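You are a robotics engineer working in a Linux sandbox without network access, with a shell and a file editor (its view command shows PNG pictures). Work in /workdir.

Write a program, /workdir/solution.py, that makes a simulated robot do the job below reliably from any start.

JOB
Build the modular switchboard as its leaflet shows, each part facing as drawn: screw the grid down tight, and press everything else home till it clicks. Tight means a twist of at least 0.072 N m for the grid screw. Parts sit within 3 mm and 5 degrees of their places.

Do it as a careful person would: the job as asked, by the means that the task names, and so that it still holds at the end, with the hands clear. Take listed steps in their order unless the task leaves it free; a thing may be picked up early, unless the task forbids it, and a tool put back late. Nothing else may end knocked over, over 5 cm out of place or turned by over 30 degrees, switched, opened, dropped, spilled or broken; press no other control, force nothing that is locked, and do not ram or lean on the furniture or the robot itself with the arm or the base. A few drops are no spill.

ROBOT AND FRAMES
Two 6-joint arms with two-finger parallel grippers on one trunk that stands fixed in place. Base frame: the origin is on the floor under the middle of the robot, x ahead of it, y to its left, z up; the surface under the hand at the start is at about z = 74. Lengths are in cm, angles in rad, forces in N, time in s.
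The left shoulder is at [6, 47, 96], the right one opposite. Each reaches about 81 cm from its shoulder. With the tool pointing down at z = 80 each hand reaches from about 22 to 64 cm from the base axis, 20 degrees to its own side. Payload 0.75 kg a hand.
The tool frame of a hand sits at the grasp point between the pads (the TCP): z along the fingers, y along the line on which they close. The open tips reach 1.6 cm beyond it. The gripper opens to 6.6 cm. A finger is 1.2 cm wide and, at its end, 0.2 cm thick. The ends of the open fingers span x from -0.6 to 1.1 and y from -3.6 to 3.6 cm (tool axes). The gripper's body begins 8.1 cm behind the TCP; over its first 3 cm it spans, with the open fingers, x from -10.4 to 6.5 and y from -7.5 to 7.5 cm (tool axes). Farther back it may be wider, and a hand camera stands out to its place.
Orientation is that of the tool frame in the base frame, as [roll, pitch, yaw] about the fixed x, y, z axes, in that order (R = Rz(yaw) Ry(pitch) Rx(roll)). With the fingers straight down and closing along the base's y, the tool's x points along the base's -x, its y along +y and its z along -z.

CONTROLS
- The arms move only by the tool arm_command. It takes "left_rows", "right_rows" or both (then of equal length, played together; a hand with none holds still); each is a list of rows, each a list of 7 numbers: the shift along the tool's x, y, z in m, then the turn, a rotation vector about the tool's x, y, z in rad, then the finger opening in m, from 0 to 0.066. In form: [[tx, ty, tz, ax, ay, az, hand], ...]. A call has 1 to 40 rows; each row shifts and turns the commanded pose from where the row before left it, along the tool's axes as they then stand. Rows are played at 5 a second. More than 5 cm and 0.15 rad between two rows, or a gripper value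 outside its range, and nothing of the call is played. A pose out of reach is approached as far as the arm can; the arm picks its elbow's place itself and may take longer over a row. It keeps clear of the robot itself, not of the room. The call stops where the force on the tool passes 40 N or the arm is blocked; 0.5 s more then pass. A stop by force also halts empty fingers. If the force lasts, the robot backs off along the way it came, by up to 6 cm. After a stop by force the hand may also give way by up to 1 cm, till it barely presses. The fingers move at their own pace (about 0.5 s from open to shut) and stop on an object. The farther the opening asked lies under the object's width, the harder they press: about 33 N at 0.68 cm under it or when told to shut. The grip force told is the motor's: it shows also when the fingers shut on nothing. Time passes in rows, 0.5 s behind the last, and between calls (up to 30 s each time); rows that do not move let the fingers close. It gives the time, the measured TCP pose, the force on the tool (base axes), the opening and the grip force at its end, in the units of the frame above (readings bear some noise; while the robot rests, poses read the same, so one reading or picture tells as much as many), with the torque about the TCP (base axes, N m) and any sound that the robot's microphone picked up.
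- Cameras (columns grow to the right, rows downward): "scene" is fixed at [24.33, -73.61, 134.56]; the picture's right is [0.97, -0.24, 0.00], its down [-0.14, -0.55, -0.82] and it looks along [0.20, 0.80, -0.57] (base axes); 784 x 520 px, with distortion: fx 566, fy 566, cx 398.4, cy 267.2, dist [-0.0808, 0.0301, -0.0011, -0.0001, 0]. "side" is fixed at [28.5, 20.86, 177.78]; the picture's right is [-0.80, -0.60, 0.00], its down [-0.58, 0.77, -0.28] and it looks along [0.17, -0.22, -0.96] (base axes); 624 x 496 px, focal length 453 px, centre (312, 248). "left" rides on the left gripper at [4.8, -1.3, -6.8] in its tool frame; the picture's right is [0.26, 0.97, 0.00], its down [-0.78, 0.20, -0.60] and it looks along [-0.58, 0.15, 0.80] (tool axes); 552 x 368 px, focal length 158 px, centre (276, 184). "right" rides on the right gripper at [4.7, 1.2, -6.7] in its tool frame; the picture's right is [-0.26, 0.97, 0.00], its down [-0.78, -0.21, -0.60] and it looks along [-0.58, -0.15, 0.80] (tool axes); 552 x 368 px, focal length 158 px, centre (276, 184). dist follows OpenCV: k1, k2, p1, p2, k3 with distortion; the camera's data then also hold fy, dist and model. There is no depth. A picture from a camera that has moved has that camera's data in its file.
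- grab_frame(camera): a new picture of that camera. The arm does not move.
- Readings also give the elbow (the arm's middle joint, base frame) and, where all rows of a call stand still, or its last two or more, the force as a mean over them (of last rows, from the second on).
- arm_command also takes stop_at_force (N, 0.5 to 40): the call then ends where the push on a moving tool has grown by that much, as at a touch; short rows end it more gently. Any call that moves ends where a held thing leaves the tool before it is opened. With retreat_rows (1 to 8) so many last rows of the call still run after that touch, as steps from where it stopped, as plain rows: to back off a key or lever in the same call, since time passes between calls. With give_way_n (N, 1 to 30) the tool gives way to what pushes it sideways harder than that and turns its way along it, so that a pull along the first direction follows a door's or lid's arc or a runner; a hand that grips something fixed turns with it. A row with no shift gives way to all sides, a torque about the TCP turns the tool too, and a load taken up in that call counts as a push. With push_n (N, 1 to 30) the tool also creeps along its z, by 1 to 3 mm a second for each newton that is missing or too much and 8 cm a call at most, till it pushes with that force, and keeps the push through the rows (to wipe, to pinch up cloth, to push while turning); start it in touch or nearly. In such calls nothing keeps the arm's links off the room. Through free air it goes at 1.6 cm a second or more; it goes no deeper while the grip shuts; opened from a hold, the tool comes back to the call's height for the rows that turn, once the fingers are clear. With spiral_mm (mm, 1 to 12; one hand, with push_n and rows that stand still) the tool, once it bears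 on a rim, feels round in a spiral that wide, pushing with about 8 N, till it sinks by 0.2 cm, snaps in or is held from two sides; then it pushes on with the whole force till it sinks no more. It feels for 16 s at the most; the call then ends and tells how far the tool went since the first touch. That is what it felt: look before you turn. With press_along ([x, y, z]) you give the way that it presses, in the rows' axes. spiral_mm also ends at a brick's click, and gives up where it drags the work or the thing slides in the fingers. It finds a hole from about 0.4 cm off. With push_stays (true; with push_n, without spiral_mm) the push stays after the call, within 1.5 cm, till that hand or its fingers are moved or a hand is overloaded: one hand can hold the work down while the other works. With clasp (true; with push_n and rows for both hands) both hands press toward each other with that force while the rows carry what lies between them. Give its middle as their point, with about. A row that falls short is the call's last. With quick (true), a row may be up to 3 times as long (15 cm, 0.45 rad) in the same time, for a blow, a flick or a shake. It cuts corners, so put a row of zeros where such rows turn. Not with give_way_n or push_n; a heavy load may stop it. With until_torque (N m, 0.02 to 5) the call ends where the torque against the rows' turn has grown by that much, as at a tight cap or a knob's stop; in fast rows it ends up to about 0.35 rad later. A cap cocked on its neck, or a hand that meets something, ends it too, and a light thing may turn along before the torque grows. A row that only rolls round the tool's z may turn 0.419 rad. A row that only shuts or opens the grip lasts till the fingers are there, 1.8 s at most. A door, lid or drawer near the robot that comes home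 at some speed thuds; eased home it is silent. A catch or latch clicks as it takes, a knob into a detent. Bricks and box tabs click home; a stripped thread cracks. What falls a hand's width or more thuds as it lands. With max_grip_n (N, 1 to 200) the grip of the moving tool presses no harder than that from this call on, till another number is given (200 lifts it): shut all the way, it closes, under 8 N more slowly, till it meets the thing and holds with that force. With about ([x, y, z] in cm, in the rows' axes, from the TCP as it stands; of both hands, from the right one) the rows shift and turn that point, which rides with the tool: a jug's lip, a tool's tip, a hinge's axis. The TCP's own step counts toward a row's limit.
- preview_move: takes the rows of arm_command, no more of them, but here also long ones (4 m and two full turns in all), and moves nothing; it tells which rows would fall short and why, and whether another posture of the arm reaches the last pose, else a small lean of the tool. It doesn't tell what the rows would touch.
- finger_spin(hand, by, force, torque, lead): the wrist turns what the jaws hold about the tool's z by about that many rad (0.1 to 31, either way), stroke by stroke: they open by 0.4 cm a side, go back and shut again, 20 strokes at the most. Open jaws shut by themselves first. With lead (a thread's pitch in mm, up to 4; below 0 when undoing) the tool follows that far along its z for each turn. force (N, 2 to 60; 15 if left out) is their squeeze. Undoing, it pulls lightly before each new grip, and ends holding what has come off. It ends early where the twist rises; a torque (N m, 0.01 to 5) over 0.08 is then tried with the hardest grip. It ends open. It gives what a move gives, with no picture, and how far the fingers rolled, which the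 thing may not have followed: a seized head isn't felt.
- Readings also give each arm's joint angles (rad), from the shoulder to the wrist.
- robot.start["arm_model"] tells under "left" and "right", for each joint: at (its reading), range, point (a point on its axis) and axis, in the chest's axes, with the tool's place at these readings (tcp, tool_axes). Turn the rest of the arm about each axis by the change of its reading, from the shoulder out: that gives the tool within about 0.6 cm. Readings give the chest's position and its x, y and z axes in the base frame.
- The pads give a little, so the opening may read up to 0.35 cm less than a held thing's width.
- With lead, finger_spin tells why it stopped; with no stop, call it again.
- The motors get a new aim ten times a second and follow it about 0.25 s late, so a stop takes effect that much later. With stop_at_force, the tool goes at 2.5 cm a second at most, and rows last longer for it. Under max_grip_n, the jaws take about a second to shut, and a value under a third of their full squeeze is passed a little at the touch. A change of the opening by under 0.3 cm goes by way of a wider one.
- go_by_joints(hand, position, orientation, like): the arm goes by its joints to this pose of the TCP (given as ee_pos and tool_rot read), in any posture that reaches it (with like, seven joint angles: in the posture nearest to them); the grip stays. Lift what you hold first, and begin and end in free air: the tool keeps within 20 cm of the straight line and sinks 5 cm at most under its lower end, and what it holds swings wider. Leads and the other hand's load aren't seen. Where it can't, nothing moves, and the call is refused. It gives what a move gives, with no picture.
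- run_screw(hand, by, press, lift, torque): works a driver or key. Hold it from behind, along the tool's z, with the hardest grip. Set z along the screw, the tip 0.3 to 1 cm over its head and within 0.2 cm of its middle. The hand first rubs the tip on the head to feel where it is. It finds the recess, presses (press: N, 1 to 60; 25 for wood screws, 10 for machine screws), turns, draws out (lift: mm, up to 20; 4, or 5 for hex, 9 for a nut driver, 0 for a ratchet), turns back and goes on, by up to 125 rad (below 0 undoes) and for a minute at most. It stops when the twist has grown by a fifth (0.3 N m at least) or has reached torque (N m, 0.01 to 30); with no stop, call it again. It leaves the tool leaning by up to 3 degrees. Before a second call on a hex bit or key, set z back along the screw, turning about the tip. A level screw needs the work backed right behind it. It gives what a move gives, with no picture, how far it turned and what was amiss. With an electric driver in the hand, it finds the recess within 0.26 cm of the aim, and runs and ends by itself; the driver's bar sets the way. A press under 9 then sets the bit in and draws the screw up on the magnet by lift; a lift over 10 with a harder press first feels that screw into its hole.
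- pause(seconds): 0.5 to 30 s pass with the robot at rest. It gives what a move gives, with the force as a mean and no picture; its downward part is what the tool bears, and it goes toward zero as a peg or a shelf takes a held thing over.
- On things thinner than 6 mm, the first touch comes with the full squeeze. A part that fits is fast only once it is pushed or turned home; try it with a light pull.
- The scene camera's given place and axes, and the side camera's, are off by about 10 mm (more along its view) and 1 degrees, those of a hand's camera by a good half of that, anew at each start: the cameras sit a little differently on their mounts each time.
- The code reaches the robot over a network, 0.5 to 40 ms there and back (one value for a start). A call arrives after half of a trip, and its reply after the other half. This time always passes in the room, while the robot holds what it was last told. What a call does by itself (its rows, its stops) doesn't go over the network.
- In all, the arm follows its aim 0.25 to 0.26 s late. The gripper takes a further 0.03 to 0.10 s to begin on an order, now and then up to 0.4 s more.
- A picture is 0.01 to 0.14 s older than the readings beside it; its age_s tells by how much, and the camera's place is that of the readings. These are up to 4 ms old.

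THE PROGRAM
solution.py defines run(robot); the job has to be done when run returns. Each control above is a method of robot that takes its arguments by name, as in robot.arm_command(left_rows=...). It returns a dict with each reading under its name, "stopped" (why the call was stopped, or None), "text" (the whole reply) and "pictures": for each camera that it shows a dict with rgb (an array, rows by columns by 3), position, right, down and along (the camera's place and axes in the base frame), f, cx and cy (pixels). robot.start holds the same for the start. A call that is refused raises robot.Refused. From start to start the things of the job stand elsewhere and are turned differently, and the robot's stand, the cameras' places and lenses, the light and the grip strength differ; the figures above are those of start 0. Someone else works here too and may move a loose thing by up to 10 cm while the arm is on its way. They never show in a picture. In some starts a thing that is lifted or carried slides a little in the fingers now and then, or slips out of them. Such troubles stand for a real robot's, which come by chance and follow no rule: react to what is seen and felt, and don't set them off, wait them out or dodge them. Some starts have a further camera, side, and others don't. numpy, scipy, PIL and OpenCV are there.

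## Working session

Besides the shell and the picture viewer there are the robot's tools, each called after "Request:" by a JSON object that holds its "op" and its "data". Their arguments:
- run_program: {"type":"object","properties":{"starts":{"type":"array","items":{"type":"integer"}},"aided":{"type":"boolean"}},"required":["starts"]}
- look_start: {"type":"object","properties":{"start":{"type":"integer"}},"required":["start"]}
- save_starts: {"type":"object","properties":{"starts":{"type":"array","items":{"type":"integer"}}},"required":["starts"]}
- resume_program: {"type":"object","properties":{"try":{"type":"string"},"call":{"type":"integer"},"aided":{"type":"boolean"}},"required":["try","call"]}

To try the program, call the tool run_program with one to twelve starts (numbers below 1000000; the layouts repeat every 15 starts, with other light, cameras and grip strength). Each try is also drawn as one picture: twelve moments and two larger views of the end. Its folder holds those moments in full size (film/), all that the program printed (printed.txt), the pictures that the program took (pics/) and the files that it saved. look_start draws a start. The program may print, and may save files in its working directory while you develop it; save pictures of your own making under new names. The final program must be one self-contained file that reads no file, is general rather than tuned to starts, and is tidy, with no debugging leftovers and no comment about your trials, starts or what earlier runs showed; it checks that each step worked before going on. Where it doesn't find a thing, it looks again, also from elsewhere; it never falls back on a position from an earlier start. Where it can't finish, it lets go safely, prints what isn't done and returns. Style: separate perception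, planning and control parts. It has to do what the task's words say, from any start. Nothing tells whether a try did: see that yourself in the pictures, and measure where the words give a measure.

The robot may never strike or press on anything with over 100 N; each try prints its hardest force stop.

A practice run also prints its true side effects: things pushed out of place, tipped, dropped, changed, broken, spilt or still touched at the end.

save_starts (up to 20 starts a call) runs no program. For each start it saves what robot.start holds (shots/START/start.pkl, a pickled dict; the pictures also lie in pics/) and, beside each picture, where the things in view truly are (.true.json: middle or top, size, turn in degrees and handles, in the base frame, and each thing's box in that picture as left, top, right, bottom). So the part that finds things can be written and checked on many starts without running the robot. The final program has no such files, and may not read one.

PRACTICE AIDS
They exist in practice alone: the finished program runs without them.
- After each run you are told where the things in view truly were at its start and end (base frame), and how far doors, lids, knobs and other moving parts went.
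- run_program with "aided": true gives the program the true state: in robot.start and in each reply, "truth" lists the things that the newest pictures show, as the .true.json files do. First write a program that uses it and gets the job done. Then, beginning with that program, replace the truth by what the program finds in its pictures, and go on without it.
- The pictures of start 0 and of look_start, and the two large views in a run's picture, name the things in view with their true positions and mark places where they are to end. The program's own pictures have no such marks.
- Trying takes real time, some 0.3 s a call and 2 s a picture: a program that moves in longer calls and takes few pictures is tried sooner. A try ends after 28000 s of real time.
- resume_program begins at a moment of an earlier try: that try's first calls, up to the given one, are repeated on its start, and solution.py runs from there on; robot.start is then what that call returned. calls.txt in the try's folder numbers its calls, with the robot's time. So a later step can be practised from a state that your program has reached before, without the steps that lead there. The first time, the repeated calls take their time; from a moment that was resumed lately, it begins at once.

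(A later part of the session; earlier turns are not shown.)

```bash
cd /workdir && cat src/f_job.py
```

```text
TWIST_STOP = 0.11  # the screw's 0.072 N m, and the wrist's friction on top
SCREW_OPENING = 1.4  # any wider, and a finger would meet the box's wall


class Workplace:
    """Knows the things on the bench, and moves the hand cameras to find them."""

    LOW_AREAS = [((MAT_X[0], MAT_Y[0]), (MAT_X[1], MAT_Y[1]), 0), ((TABLE_FRONT, -42), (MAT_X[0], 42), TABLE_Z),
                 ((15, -33), (16.5, -28), HOLDER_FLOOR)]
    RACK_AREAS = [((MAT_X[0], 14), (MAT_X[1], MAT_Y[1]), RACK_TOP)]

    def __init__(self, robot):
        self.sounds = []
        self.arms = [Arm(robot, side, self.sounds) for side in ("left", "right")]
        self.arm = None  # the one that is over the bench
        self.box, self.bench = Thing(BOX), Thing(BENCH)
        self.loose, self.built = [], []

    def parts(self, without=None):
        return [part for part in (*self.loose, *self.built) if part is not without]

    def things(self, without=None):
        stand = Thing(STAND, (self.arm or self.arms[0]).calibration.base)
        return [self.box, self.bench, Thing(FITTINGS), Thing(ROOM), stand, *self.parts(without)]

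    def travel(self, goal):
        self.arm.travel(goal, [*self.things(), Thing(CLUTTER)])

    def use(self, arm):
        """Makes this arm the working one; the other goes out of its way."""
        if self.arm not in (None, arm):
            self.travel(self.arm.rest)
        self.arm = arm
        return arm

    def look(self, learn=False):
        """A picture whose camera is placed by the box and the bench, as far as it shows them."""
        picture, calibration = self.arm.picture(), self.arm.calibration
        doubt = calibration.doubt(picture.joints)
        blur = picture.focal * np.sqrt(np.trace(doubt[:3, :3]) / picture.eye[2] ** 2 + np.trace(doubt[3:, 3:]))
        reaches = [reach for reach in (14, 9, 6, 4) if reach < 3 * blur] + [3, 2]
        fit = locate_camera([(picture, [self.box, self.bench])], doubt, reaches, self.parts())
        say('look', self.arm.side, blur, fit.found, fit.sought, dd(difference(fit.pose, picture.camera)))  #dbg
        if fit.found > 40 and fit.share > 0.6:
            picture.camera = fit.pose
            if learn:
                calibration.learn_view(picture.joints, fit.pose, fit.information)
        return picture

    def calibrate(self, arm):
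        """Learns how the camera sits on the hand, where the box stands, and how the joints' readings err."""
        calibration, outward = self.use(arm).calibration, np.sign(arm.linkage.shoulder[1])
        for y, pitch in ((38, 0.9), (30, 1.0), (44, 0.8)):
            arm.go(calibration.base @ shift(35, outward * y, 112) @ turn(-pitch * Y) @ FINGERS_DOWN)
            pictures = []
            for opening in (0.8, 3.5, WIDEST):
                arm.grip(opening, 4)
                pictures.append(arm.picture())
            fit = find_mount(pictures)
            say('mount', fit.found, fit.sought, dd(difference(fit.pose, calibration.given_mount)))  #dbg
            if fit.share > 0.8:
                break
        else:
            raise Failure("the camera does not show its fingers")
        calibration.learn_mount(fit.pose, fit.information)
        for x, y in ((38, 6), (35, -4), (40, 16), (33, 6)):
            arm.go(within_reach(arm, calibration.base @ shift(x, y, 99) @ turn(-outward * 0.3 * X) @ FINGERS_DOWN))
            picture = arm.picture()
            fit = find_box(picture)
            say('box', fit.found, fit.sought)  #dbg
            if fit.found > 120 and fit.share > 0.8:
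                break
        else:
            raise Failure("the wall box is not to be seen")
        calibration.learn_view(picture.joints, fit.pose, fit.information)
        for x, y, distance, step in ((0, 0, 24, 0.7), (0, 0, 22, 0.9), (0, 0, 20, 1.2), (0, 0, 18, 1.5), (0, 0, 17, 2),
                                     (-4, 10, 20, 2), (0, 0, 16, 2), (-5, 18, 20, 2), (0, 0, 16, 2), (0, 0, 16, 2)):
            tools = viewpoints(arm, [x, outward * y, BOX_TOP], distance, [*self.things(), Thing(CLUTTER)])[::3]
            joints = calibration.joints(tools)
            near = length(joints - arm.q) < step
            if near.any():
                self.travel(tools[near][np.argmax([np.linalg.det(calibration.doubt(q)) for q in joints[near]])])
                yield self.look(learn=True)

    def view(self, target, distance, learn=False, sight=None):
        """Takes a picture of the target, if either arm can: from above, or along the line of sight either way."""
        for arm in sorted(self.arms, key=lambda arm: arm is not self.arm):
            tools = viewpoints(arm, target, distance, [*self.things(), Thing(CLUTTER)])
            if len(tools):
                rays = unit(target - (tools @ arm.calibration.mount)[:, :3, 3])
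                askew = length(tools[:, :2, 2]) if sight is None else 2 * abs(abs(rays @ sight) - 0.75)
                self.use(arm)
                self.travel(tools[np.argmin(length(arm.calibration.joints(tools) - arm.q) + 4 * askew)])
                return [self.look(learn)]
        return []

    def survey(self, kinds):
        """Calibrates both arms and finds the parts."""
        for arm in self.arms:
            arm.go(shift(z=4) @ arm.tool)
            arm.go(arm.rest)
        pictures = []
        for arm, ys in zip(self.arms, ((8, 21, 33), (-3, -15, -25, -35))):
            pictures += list(self.calibrate(arm))[3:]
            for row, y in enumerate(ys):
                for x in ((-10, 2, 14) if y < -10 else (-8, 12))[::(-1) ** row]:
                    pictures += self.view([x, y, 2], 19, learn=True)
        self.discover(pictures, kinds)

    def discover(self, pictures, kinds, around=None, fallen=False):
        """Adds the parts of these kinds that the pictures show, anywhere or within 14 cm of a point."""
        for big in (True, False):
            areas = self.LOW_AREAS[:1] + self.RACK_AREAS if big else self.LOW_AREAS
            if fallen:
                tops = {round(apply(t.pose, t.shape.high)[2], 1) for t in self.parts() if t.kind.plate}
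                areas = areas + [((-12, -12), (20, 40), z) for z in tops]
                areas += [((-BOX_X, -BOX_Y), (BOX_X, BOX_Y), z) for z in (FLOOR, LEDGE_TOP, BOX_TOP, MODULE_FOOT + CAP_TOP)]
            if around is not None:
                areas = [(np.maximum(low, around[:2] - 14), np.minimum(high, around[:2] + 14), z) for low, high, z in areas]
            areas = [area for area in areas if np.less(area[0], area[1]).all()]
            for tipped in (False, True)[:1 + (fallen and not big)]:
                wanted = [kind for kind in kinds if kind.plate == big]
                for part in find_parts(pictures, wanted, areas, [self.box, *self.parts()], tipped):
                    say('found', part.kind.name, pp(part.pose), part.mark, part.evidence)  #dbg
                    self.loose.append(part)
                    kinds = list(kinds)
                    kinds.remove(part.kind)

    def search(self, kind, missing, near):
        """Looks over the bench, first near the given point, till a part of this kind is found."""
        for distance, offset in ((17, 0), (14, 4), (21, -3)):
            targets = lattice(np.array([-10, 2, 13]) + offset / 2, np.arange(-36, 37, 9) + offset, [2])
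            targets[:, 2] += 3 * (abs(targets[:, :2]) < [BOX_X, BOX_Y]).all(1)
            pictures = []
            for count, target in enumerate(sorted(targets, key=lambda target: length(target[:2] - near[:2]))):
                self.arm.opening = WIDEST
                pictures += self.view(target, distance)
                if count and pictures:
                    self.discover(pictures, missing(), target, fallen=True)
                if any(part.kind is kind for part in self.loose):
                    return
        raise Failure(f"the {kind.name} is nowhere to be seen")

    def confirm(self, part, picture):
        """Updates a loose part from a close picture; forgets it if it is not there any more."""
        others = [self.box, *self.parts(part)]
        mark, seen = examine([picture], part.kind, part.pose, others)
        say('confirm', part.kind.name, mark, *([dd(difference(seen.pose, part.pose)), seen.evidence] if seen else []))  #dbg
        if mark < SURE:
            self.loose.remove(part)
            raise Failure(f"the {part.kind.name} is not where it was")
        if part.kind.rocker:
            seen.evidence += part.evidence * np.sign(seen.pose[:3, 0] @ part.pose[:3, 0])
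            seen.pose = seen.pose @ turn(np.pi * (seen.evidence < 0) * Z)
        part.pose, part.evidence = seen.pose, abs(seen.evidence)

    def sight_box(self, without=None):
        """A picture placed by the box and what is built into it, and the work frame as the arm has to take it."""
        picture, load = self.arm.picture(), self.arm.load
        expected, others = picture.camera, list(self.loose)
        if load:
            self.check_hold(picture)
        about_box = lever(picture.eye)
        doubt = self.arm.calibration.doubt(picture.joints) + about_box @ spread(0.15, 0.15, 0, 0, 0, 0.01) @ about_box.T
        things = [self.box, *(part for part in self.built if part is not without)]
        for reaches in ((7, 5, 3), (2, 2)):
            held = [Thing(load.shape, picture.tool @ load.pose)] if load else []
            fit = locate_camera([(picture, things)], doubt, reaches, others + held + [without] * (without is not None))
            picture.camera = fit.pose
        self.fit = fit  #dbg
        if fit.found < 40 or fit.share < 0.5:
            raise Failure("the box does not show clearly")
        return picture, expected @ inverse(picture.camera)

    def check_hold(self, picture, other_holds=()):
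        """Updates how the working hand holds its load."""
        load = self.arm.load
        fit = locate_held(picture, load, other_holds)
        self.hold = fit, difference(fit.pose, load.pose)  #dbg
        if self.arm.width < 0.25 or fit.share < 0.45:
            say('hold', self.arm.width, fit.found, fit.sought)  #dbg
            raise Failure(f"the {load.kind.name} does not sit in the fingers")
        load.pose = fit.pose


class Builder(Workplace):
    """Takes the parts, puts them into their seats and makes them fast."""

    def __init__(self, robot):
        super().__init__(robot)
        self.seats = leaflet()
        self.last_seen = np.array([0.0, -25.0])  # where to begin looking for a missing part

    @property
    def grid(self):
        return next((part for part in self.built if part.kind is GRID), None)

    def place_of(self, seat):
        """The seat's pose; all that comes after the grid follows the grid's play in the box."""
        if self.grid is None or seat.kind is GRID:
            return seat.pose
        return shift(*self.grid.pose[:2, 3]) @ turn(yaw_of(self.grid.pose) * Z) @ seat.pose

    def missing(self):
        kinds = [seat.kind for seat in self.seats if seat.part is None]
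        for part in self.loose:
            kinds.remove(part.kind)
        return kinds

    def sight_seat(self, seat):
        """The seat's pose as the working arm has to take it."""
        picture, frame = self.sight_box(seat.part)
        if seat.kind is SCREW:
            self.grid.pose = locate([picture], self.grid, spread(0.1, 0.1, *[1e-3] * 3, 0.01), (3, 2), [self.box]).pose
        return frame @ self.place_of(seat)

    def lift(self, height):
        self.arm.go(within_reach(self.arm, shift(z=height) @ self.arm.tool), 0.25)

    def take(self, part, carry):
        """Comes down over the part, looking at it on the way, and closes the fingers on it."""
        arm, planned = self.use(carry.arm), part.pose
        self.last_seen = planned[:2, 3]
        arm.opening = min(carry.opening + FINGER_GAP, WIDEST)
        self.travel(within_reach(arm, shift(z=max(2.4, 5 - apply(planned @ carry.take, PAD)[2])) @ planned @ carry.take))
        arm.opening = carry.opening
        for rise in (1.6, 0):
            self.confirm(part, arm.picture())
            if part.kind.symmetry == ROUND:
                part.pose = part.pose @ turn(yaw_of(inverse(part.pose) @ planned) * Z)
            change = difference(part.pose, planned)
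            if length(change[:3]) > 1 or length(change[3:]) > 0.3:
                raise Failure(f"the {part.kind.name} lies otherwise than it seemed")
            goal = within_reach(arm, shift(z=rise) @ part.pose @ carry.take) if rise else part.pose @ carry.take
            arm.go(goal, 0.2)
            arm.settle(goal)
        say('at', dd(difference(arm.tool, goal)), arm.force)  #dbg
        arm.grip(0, 5, max_grip_n=200)
        if not carry.width - 0.5 < arm.width < carry.opening - FINGER_GAP + 0.25:
            say('width', arm.width)  #dbg
            arm.grip(carry.opening)
            self.lift(2.5)
            raise Failure(f"the fingers missed the {part.kind.name}")
        self.loose.remove(part)
        slip = apply(inverse(arm.tool) @ goal, PAD) - PAD
        arm.load, part.pose = part, shift(slip[0], 0, slip[2]) @ carry.held
        self.lift(1.6)
        unturned = difference(inverse(carry.take), carry.held)
        self.check_hold(arm.picture(), [nudged(part.pose, share * unturned)
                                        for share in np.linspace(1, 0, int(length(unturned[3:]) / 0.12), endpoint=False)])
        say('held', self.hold[0].found, self.hold[0].sought, dd(self.hold[1]), 'w', arm.width)  #dbg

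    def let_go(self, pose):
        """Opens the fingers round the load, which then has this pose, and draws them off upwards."""
        arm, part = self.arm, self.arm.load
        for gap in (1.1, 0.8, 0.6, 0.45):
            if clearance(hand_points(arm.width + gap, arm.calibration.mount), shift(z=0.3) @ arm.tool, self.things()) > 0.05:
                break
        arm.grip(arm.width + gap, 4)
        arm.load, part.pose = None, pose
        self.lift(2.5)
        return part

    def set_down(self, place):
        """Stands the load on the mat."""
        arm = self.arm
        self.travel(within_reach(arm, shift(z=1) @ place @ inverse(arm.load.pose)))
        self.check_hold(arm.picture())
        for rise in (0.3, -0.1):
            arm.go(shift(z=rise) @ place @ inverse(arm.load.pose), 0.1)
            arm.settle(shift(z=rise) @ place @ inverse(arm.load.pose), learn=rise > 0)
        say('set down', dd(difference(arm.tool @ arm.load.pose, place)), arm.force)  #dbg
        self.loose.append(self.let_go(place))

    def align(self, seat, twist, rise, tolerance, tries):
        """Brings the load over its seat by sight. Gives the seat's pose as the arm has to take it."""
        arm, radius = self.arm, length(seat.kind.shape.high[:2])
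        for left in reversed(range(tries)):
            target = self.sight_seat(seat) @ twist
            if seat.kind.symmetry == ROUND:
                arm.load.pose = arm.load.pose @ turn(yaw_of(inverse(arm.tool @ arm.load.pose) @ target) * Z)
            goal = shift(z=rise) @ target

            def miss():
                step = difference(arm.tool @ arm.load.pose, goal)
                return max(abs(step[:2]).max() + 0.7 * radius * abs(step[5]), abs(step[2]) / 4, length(step[3:5]) * 2)

            say('align', rise, miss(), dd(difference(arm.tool @ arm.load.pose, goal)), 'box', self.fit.found, self.fit.sought, pp(target), 'hold', self.hold[0].found, self.hold[0].sought, dd(self.hold[1]))  #dbg
            if miss() < tolerance:
                break
            tool = goal @ inverse(arm.load.pose)
            if np.isinf(strain(arm, tool)):
                raise Failure(f"the {seat.kind.name} has turned in the fingers")
            for _ in range(4):
                arm.settle(tool)
                if miss() < 0.8 * tolerance:
                    break
        return target

    def lower(self, target, rise, pace):
        """Lowers the load to this height over the target. Gives the height that it has got to."""
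        arm = self.arm
        arm.go(shift(z=rise) @ target @ inverse(arm.load.pose), pace)
        say('lower', rise, dd(difference(arm.tool @ arm.load.pose, target)), arm.force)  #dbg
        return self.height_over(target)

    def height_over(self, target):
        return (self.arm.tool @ self.arm.load.pose)[2, 3] - target[2, 3]

    def insert(self, seat, goal):
        """Sets the load into its seat, feeling for the way in where it comes down on the rim."""
        arm, twist = self.arm, turn(yaw_of(inverse(self.place_of(seat)) @ goal) * Z)
        is_module = seat.pose[2, 3] == MODULE_FOOT
        clear = seat.entry + (2.0 if is_module else 1.0)
        self.travel(within_reach(arm, shift(z=clear) @ self.place_of(seat) @ twist @ inverse(arm.load.pose)))
        self.align(seat, twist, clear, 0.15, 3)
        inside = seat.entry - min(0.35, 0.6 * (seat.entry - seat.release))
        for _ in range(3):
            target = self.align(seat, twist, seat.entry + 0.42, 0.05, 4)
            if self.lower(target, max(seat.entry - 0.7, seat.release - 0.1), 0.06) > inside:
                arm.push(5, 3, spiral_mm=3)
                say('spiral', dd(difference(arm.tool @ arm.load.pose, target)), arm.force)  #dbg
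                target = shift(*difference(arm.tool @ arm.load.pose, target)[:2]) @ target
            if self.height_over(target) < inside:
                break
            self.lift(0.5)
        else:
            raise Failure(f"the {seat.kind.name} does not go into its seat")
        if is_module:
            target = shift(y=-0.08) @ target  # keeps its cap off the neighbour's
        self.lower(target, seat.release - 0.05, 0.1)
        if seat.force and seat.kind is not COVER and "snap" not in self.sounds:
            arm.push(seat.force, 6)
            say('push', dd(difference(arm.tool @ arm.load.pose, target)), arm.force)  #dbg
        seat.part = self.let_go(self.place_of(seat) @ shift(z=seat.release * (seat.kind is SCREW)) @ twist)
        self.built.append(seat.part)

    def bring(self, seat):
        """Fetches a part for the seat; it changes hands or grasps on the mat where one grasp cannot do it."""
        for _ in range(5):
            if not any(part.kind is seat.kind for part in self.loose):
                self.search(seat.kind, self.missing, self.last_seen)
            parts = [part for part in self.loose if part.kind is seat.kind]
            part, carry = plan_carry(self.arms, parts, shift(z=seat.release) @ self.place_of(seat), self.things(), self.loose)
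            say('PLAN', part.kind.name, pp(part.pose), carry.arm.side, carry.cost, carry.final or pp(carry.goal), 'tool', pp(part.pose @ carry.take @ FINGERS_DOWN), pp(carry.goal @ inverse(carry.held) @ FINGERS_DOWN))  #dbg
            self.take(part, carry)
            if carry.final:
                self.sounds.clear()
                return self.insert(seat, carry.goal)
            self.set_down(carry.goal)
        raise Failure(f"the {seat.kind.name} cannot be brought to its seat")

    def offset_of(self, seat):
        """How far the part is seen to be off its seat. One that is not in it at all counts as loose again."""
        picture, _ = self.sight_box(seat.part)
        part, others = seat.part, [self.box, *self.parts(seat.part)]
        home = shift(z=seat.pose[2, 3] - part.pose[2, 3]) @ part.pose
        fits = [locate([picture], Thing(part.shape, shift(z=rise) @ home), spread(0.08, 0.08, 0.3, 0.02, 0.02, 0.02),
                       (5, 3, 2), others) for rise in np.arange(0, seat.entry + 0.2, 0.45)]
        fit = max(fits, key=lambda fit: fit.share + 0.1 * (fit is fits[0]))
        say('offset', [(f.found, f.sought) for f in fits], dd(difference(fit.pose, home)))  #dbg
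        if fit.share < 0.4:
            self.unseat(seat, None)
        if seat.kind is GRID and fit.pose[2, 3] < home[2, 3] + 0.2:
            part.pose = shift(*fit.pose[:2, 3], home[2, 3]) @ turn(yaw_of(fit.pose) * Z)
        return fit.pose, difference(fit.pose, home)

    def unseat(self, seat, pose):
        part, seat.part = seat.part, None
        self.built.remove(part)
        self.last_seen = seat.pose[:2, 3]
        if pose is not None:
            part.pose = pose
            self.loose.append(part)
        raise Failure(f"the {seat.kind.name} does not sit in its place")

    def press(self, part, force, along=0.0):
        """Presses on the middle of a part with both fingertips."""
        top = apply(part.pose, part.kind.patches[0][2] * Z) + along * Y
        arm, arm.opening, tool = plan_press(self.arms, part, top, self.things(part))
        self.use(arm)
        self.travel(within_reach(arm, shift(z=2) @ tool))
        tool = self.sight_box(part)[1] @ tool
        arm.go(shift(z=0.9) @ tool, 0.2)
        arm.settle(shift(z=0.9) @ tool)
        arm.go(shift(z=0.1) @ tool, 0.1)
        arm.push(force, 10)
        say('press', force, dd(difference(arm.tool, tool)), arm.force)  #dbg
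        self.lift(2.5)

    def snap_home(self, seat):
        for factor in (1, 1.7, 2.5):
            if "snap" in self.sounds:
                break
            pose, offset = self.offset_of(seat)
            if offset[2] > seat.entry - 0.15 or factor > 1 and offset[2] > 0.6:
                self.unseat(seat, pose)
            self.press(seat.part, factor * seat.force)
        pose, offset = self.offset_of(seat)
        if "snap" not in self.sounds and length(offset[:3]) > 0.25:
            self.unseat(seat, pose)

    def tighten(self, seat):
        """Turns the screw down with the fingers, stroke by stroke, till it resists with more than the twist asked."""
        place = self.place_of(seat)
        arm, start = plan_turning(self.arms, [*place[:2, 3], GRID_TOP + 0.05])
        start = inverse(place) @ start @ shift(-0.1)
        self.use(arm).opening = SCREW_OPENING
        self.travel(within_reach(arm, shift(z=1.5) @ place @ start))
        resisted = 0
        for _ in range(20):
            arm.settle(shift(z=1.15) @ self.sight_seat(seat) @ start)
            goal = self.sight_seat(seat) @ start
            for _ in range(3):
                arm.settle(goal, learn=False)
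                if length(difference(arm.tool, goal)[:3]) < 0.12:
                    break
            d = difference(arm.tool, goal)  #dbg
            arm.grip(0, 3)
            gripped, before = 0.55 < arm.width < 1.1, arm.q[5]
            if gripped:
                arm.roll(1.2 if resisted else STROKE, 0.1 if resisted else 0.4, until_torque=TWIST_STOP)
                resisted = resisted + 1 if arm.stopped else 0
            say('stroke', d[:3], abs(arm.q[5] - before), bool(arm.stopped), 'w', arm.width, arm.force, arm.reply[arm.side + '_ft_torque'], dd(difference(arm.tool, goal)))  #dbg
            arm.grip(SCREW_OPENING)
            self.lift(1.3)
            if resisted == 3 or not gripped:
                break
            arm.roll(-abs(arm.q[5] - before))
        self.lift(1.0)
        if self.offset_of(seat)[1][2] > 0.22 or resisted < 3:
            raise Failure("the screw does not pull the grid down")
        seat.part.pose = self.place_of(seat)

    def fasten(self, seat):
        if seat.kind is SCREW:
            self.offset_of(seat)
            self.tighten(seat)
        elif seat.force:
            self.snap_home(seat)
        else:
            pose, offset = self.offset_of(seat)
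            if offset[2] > 0.2:
                self.unseat(seat, pose)

    def recover(self):
        """Frees the working hand after a step has failed."""
        arm = self.arm
        if arm.load and arm.width < 0.25:
            arm.load, self.last_seen = None, arm.tool[:2, 3]
        if arm.load:
            self.set_down(plan_set_down(arm, self.things()))

    def install(self, seat):
        for left in reversed(range(8)):
            try:
                self.recover()
                if seat.part is None:
                    self.bring(seat)
                self.fasten(seat)
                seat.done = True
                return
            except Failure as failure:
                say('FAILURE', failure)  #dbg
                if not left:
                    raise

    def build(self):
        if not self.built and not self.loose:  #dbg
            self.survey(self.missing())  #dbg
        self.survey(self.missing())  #final
        for seat in self.seats:
            if seat.done: continue  #dbg
            checkpoint(self, seat)  #dbg
            self.install(seat)
        self.use(None)


def run(robot):
    builder = Builder(robot)  #final
    builder = restored(robot) or Builder(robot)  #dbg
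    try:
        builder.build()
    except Failure as failure:
        print(f"Stopped because {failure}. Not done: " + ", ".join(s.kind.name for s in builder.seats if not s.done))
```

```bash
cd /workdir && cat src/c_perception.py
```

```text
# ======================================================================================
# Perception
# ======================================================================================


class Picture:
    """One picture of a hand camera, with the arm's state and the camera's pose in the work frame."""

    def __init__(self, shot, joints, opening, mount, camera):
        self.rgb = cv2.GaussianBlur(np.asarray(shot["rgb"], np.float32), (0, 0), 0.7)
        self.focal = shot["f"]
        self.middle = np.array([shot["cx"], shot["cy"]]) - 0.5
        self.size = np.array(self.rgb.shape[1::-1])
        self.joints, self.opening, self.mount, self.camera = joints, opening, mount, camera
        fingers = np.zeros(self.rgb.shape[:2], np.uint8)
        for corners in self.project(apply(self.tool, finger_corners(opening))):
            for piece in np.concatenate([corners[:-1], corners[1:]], 1):
                cv2.fillConvexPoly(fingers, cv2.convexHull(np.round(piece).astype(np.int32)), 1)
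        self.fingers = cv2.dilate(fingers, np.ones((9, 9), np.uint8)) > 0

    @property
    def eye(self):
        return self.camera[:3, 3]

    @property
    def tool(self):
        return self.camera @ inverse(self.mount)

    def project(self, points):
        local = (points - self.eye) @ self.camera[:3, :3]
        return local[..., :2] / np.maximum(local[..., 2:], 0.02) * self.focal + self.middle

    def shows(self, points):
        """Whether the points lie in the picture, and off the fingers or between them."""
        pixels, tool = self.project(points), self.tool
        inside = np.clip(pixels, 4, self.size - 5)
        between = (abs((points - tool[:3, 3]) @ tool[:3, :3]) < [4, self.opening / 2 + 0.25, 3]).all(-1)
        return (inside == pixels).all(-1) & (between | ~self.fingers[inside[..., 1].astype(int), inside[..., 0].astype(int)])

    def colours(self, pixels):
        flat = pixels.reshape(-1, 2).astype(np.float32)
        padded = np.resize(flat, (len(flat) // 1024 + 1, 1024, 2))
        values = cv2.remap(self.rgb, padded, None, cv2.INTER_LINEAR, borderMode=cv2.BORDER_REPLICATE)
        return values.reshape(-1, 3)[:len(flat)].reshape(pixels.shape[:-1] + (3,))

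    def tones(self, points):
        """Logarithms of the colours at the points: lightness, red over blue, green over both."""
        return np.log(self.colours(self.project(points)) + 8) @ np.array([[1 / 3] * 3, [1, 0, -1], [-0.5, 1, -0.5]]).T

    def mat_tone(self):
        points = lattice(np.arange(MAT_X[0] + 0.7, MAT_X[1]), np.arange(MAT_Y[0] + 0.5, MAT_Y[1]), [0])
        points = points[self.shows(points)]
        points = points[~self.blocked(points, [Thing(BOX)], 0.3)]
        tones = self.tones(points[np.argsort(length(points - self.eye))])
        tones = tones[tones[:, 1] < -0.15][:300]
        return np.median(tones, 0) if len(tones) > 10 else np.array([4.4, -0.35, 0.01])

    def blocked(self, points, things, margin=-0.03):
        hidden = np.zeros(len(points), bool)
        rays = unit(points - self.eye)
        for thing in things:
            near = ~hidden & (length(np.cross(rays, thing.pose[:3, 3] - self.eye)) < thing.shape.radius + 0.5)
            if near.any():
                hidden[near] = thing.hides(self.eye, points[near], margin)
        return hidden


@dataclass
class Fit:
    pose: np.ndarray
    information: np.ndarray
    sought: int
    found: int

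    @property
    def share(self):
        return self.found / max(self.sought, 1)


def edge_points(picture, thing, others, spacing=6.0):
    """Points along the edges of the thing that the picture should show, and the edges' normals in it."""
    edges = apply(thing.pose, thing.shape.outline(apply(inverse(thing.pose), picture.eye)))
    along = edges[:, 1] - edges[:, 0]
    sight = edges.mean(1) - picture.eye
    counts = np.minimum(length(np.cross(along, sight)) / length(sight) ** 2 * picture.focal / spacing + 0.85, 60)
    index = np.repeat(np.arange(len(edges)), counts.astype(int))
    fractions = (np.arange(len(index)) - np.searchsorted(index, index) + 0.8) / (counts.astype(int)[index] + 0.6)
    points = edges[index, 0] + fractions[:, None] * along[index]
    pixels = picture.project(points)
    tangents = unit(picture.project(points + 1e-3 * along[index]) - pixels)
    keep = picture.shows(points) & (length(points - picture.eye) < 55)
    keep[keep] = ~picture.blocked(points[keep], [thing, *others])
    return points[keep], tangents[keep, ::-1] * [-1, 1]


def nearest_edges(picture, pixels, normals, reach):
    """Where the colour changes most within reach of the pixels, along the normals, and by how much."""
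    steps = np.arange(-reach - 1.5, reach + 1.6, 0.5)
    sideways = np.array([-2, -0.7, 0.7, 2])[:, None, None, None] * (normals[:, ::-1] * [-1, 1])[:, None]
    profile = picture.colours(pixels[:, None] + steps[:, None] * normals[:, None] + sideways).mean(0)
    change = length(profile[:, 2:] - profile[:, :-2])
    before, at, after, steps = change[:, :-2], change[:, 1:-1], change[:, 2:], steps[2:-2]
    score = ((at >= before) & (at > after)) * np.sqrt(at) * np.exp(-0.5 * (steps / (0.6 * reach)) ** 2)
    best = np.arange(len(pixels)), score.argmax(1)
    bend = np.minimum(before[best] - 2 * at[best] + after[best], -1e-6)
    offsets = steps[best[1]] + np.clip(0.25 * (before[best] - after[best]) / bend, -0.5, 0.5)
    return pixels + offsets[:, None] * normals, at[best] * (score[best] > 0)


def fit_edges(sights, pose, covariance, reaches, others=()):
    """Moves a pose, within its covariance, till the edges of the things that ride on it match the pictures.

    Each sight is a picture with these things, placed relative to the pose; the others may hide them.
    """
    guess, stiffness = pose, np.linalg.inv(covariance)
    for reach in reaches:
        local, planes, depths, strengths = [], [], [], []
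        for picture, things in sights:
            placed = [Thing(thing.shape, pose @ thing.pose) for thing in things]
            for thing in placed:
                points, normals = edge_points(picture, thing, [t for t in (*placed, *others) if t is not thing])
                pixels, strength = nearest_edges(picture, picture.project(points), normals, reach)
                view = inverse(picture.camera)[:3]
                planes.append(np.c_[normals * picture.focal, ((picture.middle - pixels) * normals).sum(1)] @ view)
                depths.append(np.tile(view[2], (len(points), 1)))
                local.append(apply(inverse(pose), points))
                strengths.append(strength)
        local, planes, depths, strengths = map(np.concatenate, (local, planes, depths, strengths))
        for scale in np.maximum(reach * 0.5 ** np.arange(5), 0.2 * reach + 0.2):
            points = apply(pose, local)
            depth = np.maximum((points * depths[:, :3]).sum(1) + depths[:, 3], 0.1)
            misses = ((points * planes[:, :3]).sum(1) + planes[:, 3]) / depth
            slopes = np.c_[planes[:, :3], np.cross(points - pose[:3, 3], planes[:, :3])] / depth[:, None]
            weights = np.minimum(strengths / 8, 1) ** 2 / (1 + (misses / scale) ** 2) ** 2 / max(1, scale) ** 2
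            information = slopes.T @ (slopes * weights[:, None])
            pull = slopes.T @ (weights * misses) + stiffness @ difference(pose, guess)
            pose = nudged(pose, -np.linalg.solve(information + stiffness, pull))
    return Fit(pose, information, len(misses), int(((abs(misses) < 1) & (strengths > 3)).sum()))


class Calibration:
    """Where one arm's tool and camera truly are, learnt from pictures of its fingers and of the bench."""

    OFFSETS, SAG, ORIGIN, MOUNT = slice(0, 6), slice(6, 12), slice(12, 15), slice(15, 21)
    PRIOR = np.array([0.04, 0.02, 0.02, 0.05, 0.05, 0.05] + [0.01] * 6 + [30, 30, 0.5] + [0.7] * 3 + [0.012] * 3)
    SCATTER = spread(0.05, 0.05, 0.05, 0.003, 0.003, 0.003)

    def __init__(self, linkage, given_mount):
        self.linkage, self.given_mount = linkage, given_mount
        self.guess = np.zeros(len(self.PRIOR))
        self.guess[self.ORIGIN] = 45, 0, MAT_HEIGHT
        self.values, self.covariance = self.guess.copy(), spread(*self.PRIOR)
        self.stiffness = np.linalg.inv(self.covariance)
        self.views = []

    @property
    def mount(self):
        return nudged(self.given_mount, self.values[self.MOUNT])

    @property
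    def base(self):
        """The robot's base frame in the work frame."""
        return shift(*-self.values[self.ORIGIN])

    def error(self, q):
        return self.values[self.OFFSETS] + self.values[self.SAG] * self.linkage.weight_levers(q)

    def tool(self, q):
        return self.base @ self.linkage.pose(q + self.error(q))

    def joints(self, tools):
        """What the motors read when the tool is at these poses of the work frame."""
        true = self.linkage.joints(inverse(self.base) @ tools)
        return true - self.error(true - self.error(true))

    def camera(self, q):
        """The camera's pose, and its step for a unit change of each calibration value."""
        tool, motion = self.linkage.motion(q + self.error(q))
        camera = tool @ self.mount
        motion = lever(camera[:3, 3] - tool[:3, 3]) @ motion
        return self.base @ camera, np.hstack([motion, motion * self.linkage.weight_levers(q), -np.eye(6, 3),
                                              np.kron(np.eye(2), tool[:3, :3])])

    def learn_mount(self, mount, information):
        known = np.linalg.inv(np.linalg.inv(information + np.eye(6)) + spread(*[0.015] * 3, *[0.002] * 3))
        block_of = self.MOUNT, self.MOUNT
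        self.stiffness[block_of] = np.diag(self.PRIOR[self.MOUNT] ** -2) + known
        self.values[self.MOUNT] = self.guess[self.MOUNT] = difference(mount, self.given_mount)
        self.covariance = np.linalg.inv(self.stiffness)

    def learn_view(self, q, camera, information):
        self.views.append((q, camera, np.linalg.inv(np.linalg.inv(information + 1e-3 * np.eye(6)) + self.SCATTER)))
        if len(self.views) > 60:
            del self.views[20]
        for _ in range(4 if len(self.views) < 12 else 1):
            stiffness, pull = self.stiffness.copy(), self.stiffness @ (self.guess - self.values)
            for joints, seen, weight in self.views:
                expected, slopes = self.camera(joints)
                miss = difference(seen, expected)
                if len(self.views) > 8:
                    weight = weight / np.sqrt(1 + miss @ weight @ miss / 12)
                stiffness += slopes.T @ weight @ slopes
                pull += slopes.T @ weight @ miss
            self.covariance = np.linalg.inv(stiffness)
            self.values = self.values + self.covariance @ pull

    def doubt(self, q):
        """The covariance of the camera's pose."""
        slopes = self.camera(q)[1]
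        return slopes @ self.covariance @ slopes.T + 2 * self.SCATTER


def locate(pictures, thing, covariance, reaches, others=()):
    """Fits the pose of one thing to the pictures."""
    return fit_edges([(picture, [Thing(thing.shape)]) for picture in pictures], thing.pose, covariance, reaches, others)


def locate_camera(sights, covariance, reaches, others=()):
    """Fits the pose of the camera, the same in all the sights, to things whose places are known."""
    camera = sights[0][0].camera
    riding = [(picture, [Thing(t.shape, inverse(camera) @ t.pose) for t in things]) for picture, things in sights]
    fit = fit_edges(riding, camera, covariance, reaches, others)
    return replace(fit, pose=camera @ inverse(fit.pose) @ camera)


def find_mount(pictures):
    """The camera's pose in the tool frame, from pictures of the dark fingers before a light wall."""
    given = pictures[0].mount
    offsets = lattice(*[np.linspace(-1.8, 1.8, 25)] * 3)
    contrast, sights = 0, []
    for picture in pictures:
        picture.camera = given
        picture.fingers[:] = False
        fingers = Thing(Shape(finger_edges(picture.opening, picture.eye)))
        points, normals = edge_points(picture, fingers, [], 12)
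        cores = np.c_[0.3 + 0 * points[:, 0], np.sign(points[:, 1]) * (picture.opening / 2 + 0.55), 0 * points[:, 0]]
        normals *= np.sign(((picture.project(points) - picture.project(cores)) * normals).sum(1))[:, None]
        pixels = picture.project(points - offsets[:, None])
        for distance in (-5, -2, 2, 5):
            light = np.minimum(picture.colours(pixels + distance * normals).mean(-1), 130)
            contrast = contrast + np.sign(distance) * light.sum(1)
        sights.append((picture, [fingers]))
    for picture in pictures:
        picture.camera = shift(*offsets[np.argmax(contrast)]) @ given
    return locate_camera(sights, spread(*Calibration.PRIOR[Calibration.MOUNT]), (8, 4, 2))


def find_box(picture):
    """The camera's pose in the work frame, from a picture whose camera is roughly placed over the mat."""
    cell = 0.5
    axis = np.arange(-50, 50, cell)
    points = lattice(axis, axis, [BOX_TOP - 1]).reshape(len(axis), len(axis), 3)
    rgb = picture.colours(picture.project(points)) + 10
    wood = np.clip((rgb[..., 0] - rgb[..., 2]) / (rgb[..., 0] + rgb[..., 2]) - 0.1, -0.25, 0.25) * picture.shows(points)
    near = np.arange(-18, 18.1, cell)
    candidates = []
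    for yaw in np.arange(-16, 17, 4) * DEG:
        gap = (abs(apply(turn(-yaw * Z), lattice(near, near, [0]))[:, :2]) - [BOX_X, BOX_Y]).max(1)
        pattern = ((gap < 0.3) * 1.0 - 1.3 * ((gap > 0.3) & (gap < 4))).reshape(len(near), len(near))
        match = cv2.filter2D(wood, -1, pattern, borderType=cv2.BORDER_CONSTANT)
        x, y, _ = points.reshape(-1, 3)[match.argmax()]
        candidates.append((match.max(), turn(-yaw * Z) @ shift(-x, -y) @ picture.camera))
    fits = []
    for _, camera in sorted(candidates, key=lambda candidate: -candidate[0])[:4]:
        about_box = lever(camera[:3, 3] - BOX_TOP * Z)
        covariance = about_box @ spread(2, 2, 2, 0.07, 0.07, 0.07) @ about_box.T
        for scale in (0.95, 1.0, 1.05):
            picture.camera = shift(*camera[:3, 3] * (scale - 1)) @ camera
            picture.camera = locate_camera([(picture, [Thing(BOX)])], covariance, (8, 5, 3)).pose
            fits.append(locate_camera([(picture, [Thing(BOX), Thing(BENCH)])], covariance, (6, 3, 2)))
    return max(fits, key=lambda fit: fit.found)


def colour_miss(pictures, part, others):
    """How badly the colours of the part's patches match the pictures, from 0 to 1."""
    spots = np.array(part.kind.patches)
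    points, normals = apply(part.pose, spots[:, :3]), spots[:, 3:6] @ part.pose[:3, :3].T
    upright = 1 - np.maximum(normals[:, 2:], 0)
    expected, tolerance = spots[:, 6:9] - upright * [0.9, 0, 0], spots[:, 9:] + upright * [0.3, 0.1, 0.02]
    misses, weights = np.zeros(len(spots)), np.zeros(len(spots))
    for picture in pictures:
        sight = picture.eye - points
        weight = picture.shows(points) * np.maximum((unit(sight) * normals).sum(1) - 0.3, 0) * (20 / length(sight)) ** 3
        weight *= ~picture.blocked(points + 0.05 * normals, [part, *others])
        errors = picture.tones(points) - picture.mat_tone - expected
        hand_shadow = np.interp(length(sight).mean(), [9, 18], [0.9, 0.1])
        errors[:, 0] -= np.clip(weight @ errors[:, 0] / (weight.sum() + 1e-9), -hand_shadow, 0.1)
        squares = ((errors / tolerance) ** 2).sum(1)
        misses, weights = misses + weight * squares / (squares + 4), weights + weight
    counts = np.minimum(weights, 0.5 * weights.max()) * (1 - 0.7 * upright[:, 0])
    return float(counts @ (misses / (weights + 1e-9)) / counts.sum()) if counts.any() else 1.0


def rocker_evidence(pictures, part, others):
    """The log odds that a rocker's raised end, whose walls lie in shade, is where its pose has it."""
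    evidence = 0.0
    for picture in pictures:
        side = np.sign(apply(inverse(part.pose), picture.eye)[1])
        xs = np.r_[np.linspace(1.0, 1.75, 6), -np.linspace(1.0, 1.75, 6)]
        wall, top = (apply(part.pose, lattice(xs, [side * y], [z])) for y, z in ((0.9, 3.65), (0.45, 3.77)))
        foot, head, along = picture.project(apply(part.pose, [(1.4, 0, 3.5), (1.4, 0, 3.8), (0, 0, 3.5)]))
        width = abs(np.linalg.det([head - foot, unit(along - foot)]))
        if width > 0.7 and picture.shows(wall).all() and not picture.blocked(wall, others, 0.1).any():
            shade = (picture.tones(top) - picture.tones(wall))[:, 0] @ np.sign(xs) / 6
            evidence += np.clip(50 * (width - 0.4) * shade, -12, 12)
    return evidence


CELL = 0.125
SURE = 0.7  # the mark from which on a part counts as seen


def edge_field(pictures, low, high, height, things):
    """How edges run on a level plane where the pictures agree: complex numbers at twice their normals' angle."""
    rows, columns = np.ceil(np.subtract(high, low) / CELL / 4).astype(int)
    coarse = lattice(low[0] + CELL * (4 * np.arange(rows) + 1.5), low[1] + CELL * (4 * np.arange(columns) + 1.5), [height])
    plane = np.array([[0, CELL, low[0]], [CELL, 0, low[1]], [0, 0, height], [0, 0, 1]])
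    size = 4 * columns, 4 * rows
    total, weights = np.zeros(size[::-1], np.complex64), 0.02
    for picture in pictures:
        distance = length(coarse - picture.eye)
        weight = picture.shows(coarse) * (distance < 36) * (picture.eye[2] - height) / distance * (15 / distance) ** 2
        weight[weight > 0] *= ~picture.blocked(coarse[weight > 0], things)
        if weight.max() > 0:
            lens = np.array([[picture.focal, 0, picture.middle[0]], [0, picture.focal, picture.middle[1]], Z])
            flat = cv2.warpPerspective(picture.rgb, lens @ inverse(picture.camera)[:3] @ plane, size,
                                       flags=cv2.WARP_INVERSE_MAP | cv2.INTER_LINEAR, borderMode=cv2.BORDER_REPLICATE)
            slopes = cv2.Scharr(flat, -1, 0, 1, scale=1 / 32) + 1j * cv2.Scharr(flat, -1, 1, 0, scale=1 / 32)
            squares = np.einsum("ijk,ijk->ij", slopes, slopes)
            weight = cv2.resize(np.maximum(weight, 0).reshape(rows, columns).astype(np.float32), size)
            total += squares * (weight / (abs(squares) + 60))
            weights += weight
    return total / weights


def top_outline(shape, pose):
    """The main edges of a shape as seen from above: their height, and points and directions as complex numbers."""
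    eye = apply(inverse(pose), 6 * shape.radius * Z)
    points, ways = [], []
    for start, end in shape.outline(eye):
        way = pose[:3, :3] @ (end - start)
        count = int(length(way[:2]) / 0.05)
        points += [start + (i + 0.5) / count * (end - start) for i in range(count)]
        ways += [unit(way[:2])] * count
    shown = ~shape.hides(eye, np.array(points))
    points, ways = apply(pose, points)[shown], np.array(ways)[shown]
    height = np.percentile(points[:, 2], 55, method="nearest")
    level = abs(points[:, 2] - height) < 0.3
    return round(height, 2), points[level, :2] @ [1, 1j], ways[level] @ [1, 1j]


def outline_matches(field, points, ways, sector, count):
    """The places (from the field's corner) and the yaws within the sector at which an outline lies best."""
    radius = abs(points).max()
    stride = 4 if radius > 8 else 1
    cell = stride * CELL
    field = field.reshape(len(field) // stride, stride, -1, stride).mean((1, 3))
    half = int(radius / cell) + 3
    yaws = np.linspace(0, sector, int(sector * radius / (2.5 * cell)) + 1, endpoint=False)
    best, best_yaw = np.full(field.shape, -1.0, np.float32), np.zeros(field.shape)
    for yaw in yaws:
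        spots, pattern = points * np.exp(1j * yaw) / cell, np.zeros((2 * half + 1,) * 2, np.complex64)
        np.add.at(pattern, tuple(np.round([spots.real, spots.imag]).astype(int) + half), -ways ** 2 * np.exp(2j * yaw))
        match = sum(cv2.filter2D(np.ascontiguousarray(of(field)), -1, np.ascontiguousarray(of(pattern)),
                                 borderType=cv2.BORDER_CONSTANT) for of in (np.real, np.imag)) / len(points)
        best, best_yaw = np.maximum(best, match), np.where(match > best, yaw, best_yaw)
    peaks = np.argwhere((best == cv2.dilate(best, np.ones((13, 13)))) & (best > 0.2 / stride ** 0.5))
    peaks = peaks[np.argsort(-best[tuple(peaks.T)])[:count]]
    return [(peak * cell + (cell - CELL) / 2, best_yaw[tuple(peak)]) for peak in peaks]


def resting_poses(kind, tipped):
    """The ways in which a part lies on a level plane, with the turn after which each looks the same from above."""
    if not tipped:
        return [(shift(), 2 * np.pi / kind.outlines)]
    poses = []
    for rotation, repeats in ((np.pi * X, kind.outlines), (np.pi / 2 * X, 1), (np.pi / 2 * Y, 1))[:2 + (kind.outlines == 2)]:
        corners = apply(turn(rotation), kind.shape.edges.reshape(-1, 3))
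        middle = (corners.min(0) + corners.max(0)) / 2
        poses.append((shift(-middle[0], -middle[1], -corners[:, 2].min()) @ turn(rotation), 2 * np.pi / repeats))
    return poses


def nearest_pictures(pictures, thing, count):
    points = apply(thing.pose, thing.shape.surface())
    worth = np.array([p.shows(points).mean() / length(p.eye - points.mean(0)) ** 2 for p in pictures])
    return [pictures[i] for i in np.argsort(-worth)[:count] if worth[i] > max(0.25 * worth.max(), 3e-4)]


def examine(pictures, kind, pose, others):
    """Fits a part of this kind near the pose and turns it the right way round. Gives it with a mark of 1 at best."""
    pictures = nearest_pictures(pictures, Thing(kind.shape, pose), 6)
    turns = kind.turns(kind.outlines)[:kind.outlines // kind.symmetry]
    if min(colour_miss(pictures, Part(kind, pose @ t), others) for t in turns) > 0.66:
        return 0.0, None
    tilt = 0.01 if tilt_of(pose) < 0.05 else 0.1
    scale = pictures[0].focal / length(pictures[0].eye - pose[:3, 3])
    reaches = [reach for reach in (9, 6, 4) if reach < scale * (0.3 + 0.04 * kind.shape.radius)] + [3, 2]
    covariance = spread(0.3, 0.3, 0.03 + 2 * tilt, tilt, tilt, 0.1)
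    pose = locate(pictures, Thing(kind.shape, pose), covariance, reaches, others).pose
    unhidden = sum(len(edge_points(picture, Thing(kind.shape, pose), [])[0]) for picture in pictures)
    marked = []
    for t in turns:
        fit = locate(pictures, Thing(kind.shape, pose @ t), covariance / 4, [2], others)
        part = Part(kind, fit.pose)
        part.evidence = rocker_evidence(pictures, part, others) if kind.rocker else 0.0
        marked.append((fit.found / max(fit.sought + 3, 0.75 * unhidden) + 0.25 - colour_miss(pictures, part, others), part))
    return max(marked, key=lambda entry: (entry[1].evidence, entry[0]))


def overlap(part, others):
    core = apply(part.pose, (part.shape.surface() + part.shape.surface().mean(0)) / 2)
    return any(other.distance(core).min() < 0 or part.distance(apply(other.pose, other.shape.centres)).min() < 0
               for other in others)


def find_parts(pictures, kinds, areas, things, tipped=False):
    """Finds parts of these kinds, each at most as often as it is listed, that rest on the areas (low, high, z)."""
    found, fields = [], {}
    for _, group in itertools.groupby(sorted(kinds, key=lambda k: -k.shape.radius), lambda k: k.shape.radius > 2.5):
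        wanted, marked, known = list(group), [], [*things, *found]
        for kind, area in itertools.product(dict.fromkeys(wanted), range(len(areas))):
            low, high, z = np.subtract(areas[area][0], 4), np.add(areas[area][1], 4), areas[area][2]
            for rest, sector in resting_poses(kind, tipped):
                height, points, ways = top_outline(kind.shape, rest)
                if (area, height) not in fields:
                    fields[area, height] = edge_field(pictures, low, high, z + height, known)
                count = int(np.clip(np.prod(high - low) / 60, 4, 14))
                for place, yaw in outline_matches(fields[area, height], points, ways, sector, count):
                    pose = shift(*low + place, z) @ turn(yaw * Z) @ rest
                    if (place > 3).all() and (place < high - low - 3).all():
                        marked.append(examine(pictures, kind, pose, known))
        for mark, part in sorted(marked, key=lambda entry: -entry[0]):
            if mark > 0.4: part.mark = mark; part.all = marked  #dbg
            if mark > SURE and part.kind in wanted and not overlap(part, [t for t in (*things, *found) if isinstance(t, Part)]):
                wanted.remove(part.kind)
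                found.append(part)
    return found


def locate_held(picture, part, other_holds=()):
    """Fits the pose, in the tool's frame, of the part between the fingers, which may have slid or swung there."""
    tool = picture.tool
    axes = np.kron(np.eye(2), tool[:3, :3]) @ lever(part.pose[:3, 3] - PAD)
    covariance = axes @ spread(0.2, 0.04, 0.2, 0.02, 0.07, 0.02) @ axes.T
    swing = min(0.2, 1.0 / part.shape.radius)

    def fitted(hold):
        return locate([picture], Thing(part.shape, tool @ hold), covariance, (7, 4, 3, 2))

    best = max(map(fitted, [part.pose, *other_holds]), key=lambda fit: fit.share)
    for x, z, pitch in sorted(lattice([0, -0.5, 0.5], [0, 0.4], np.arange(-2, 3)), key=length)[1:]:
        if best.share > 0.85:
            break
        fit = fitted(shift(*PAD + [x, 0, z]) @ turn(pitch * swing * Y) @ shift(*-PAD) @ part.pose)
        if fit.share > best.share + 0.06 and fit.found > 0.9 * best.found:
            best = fit
    return replace(best, pose=inverse(tool) @ best.pose)
```

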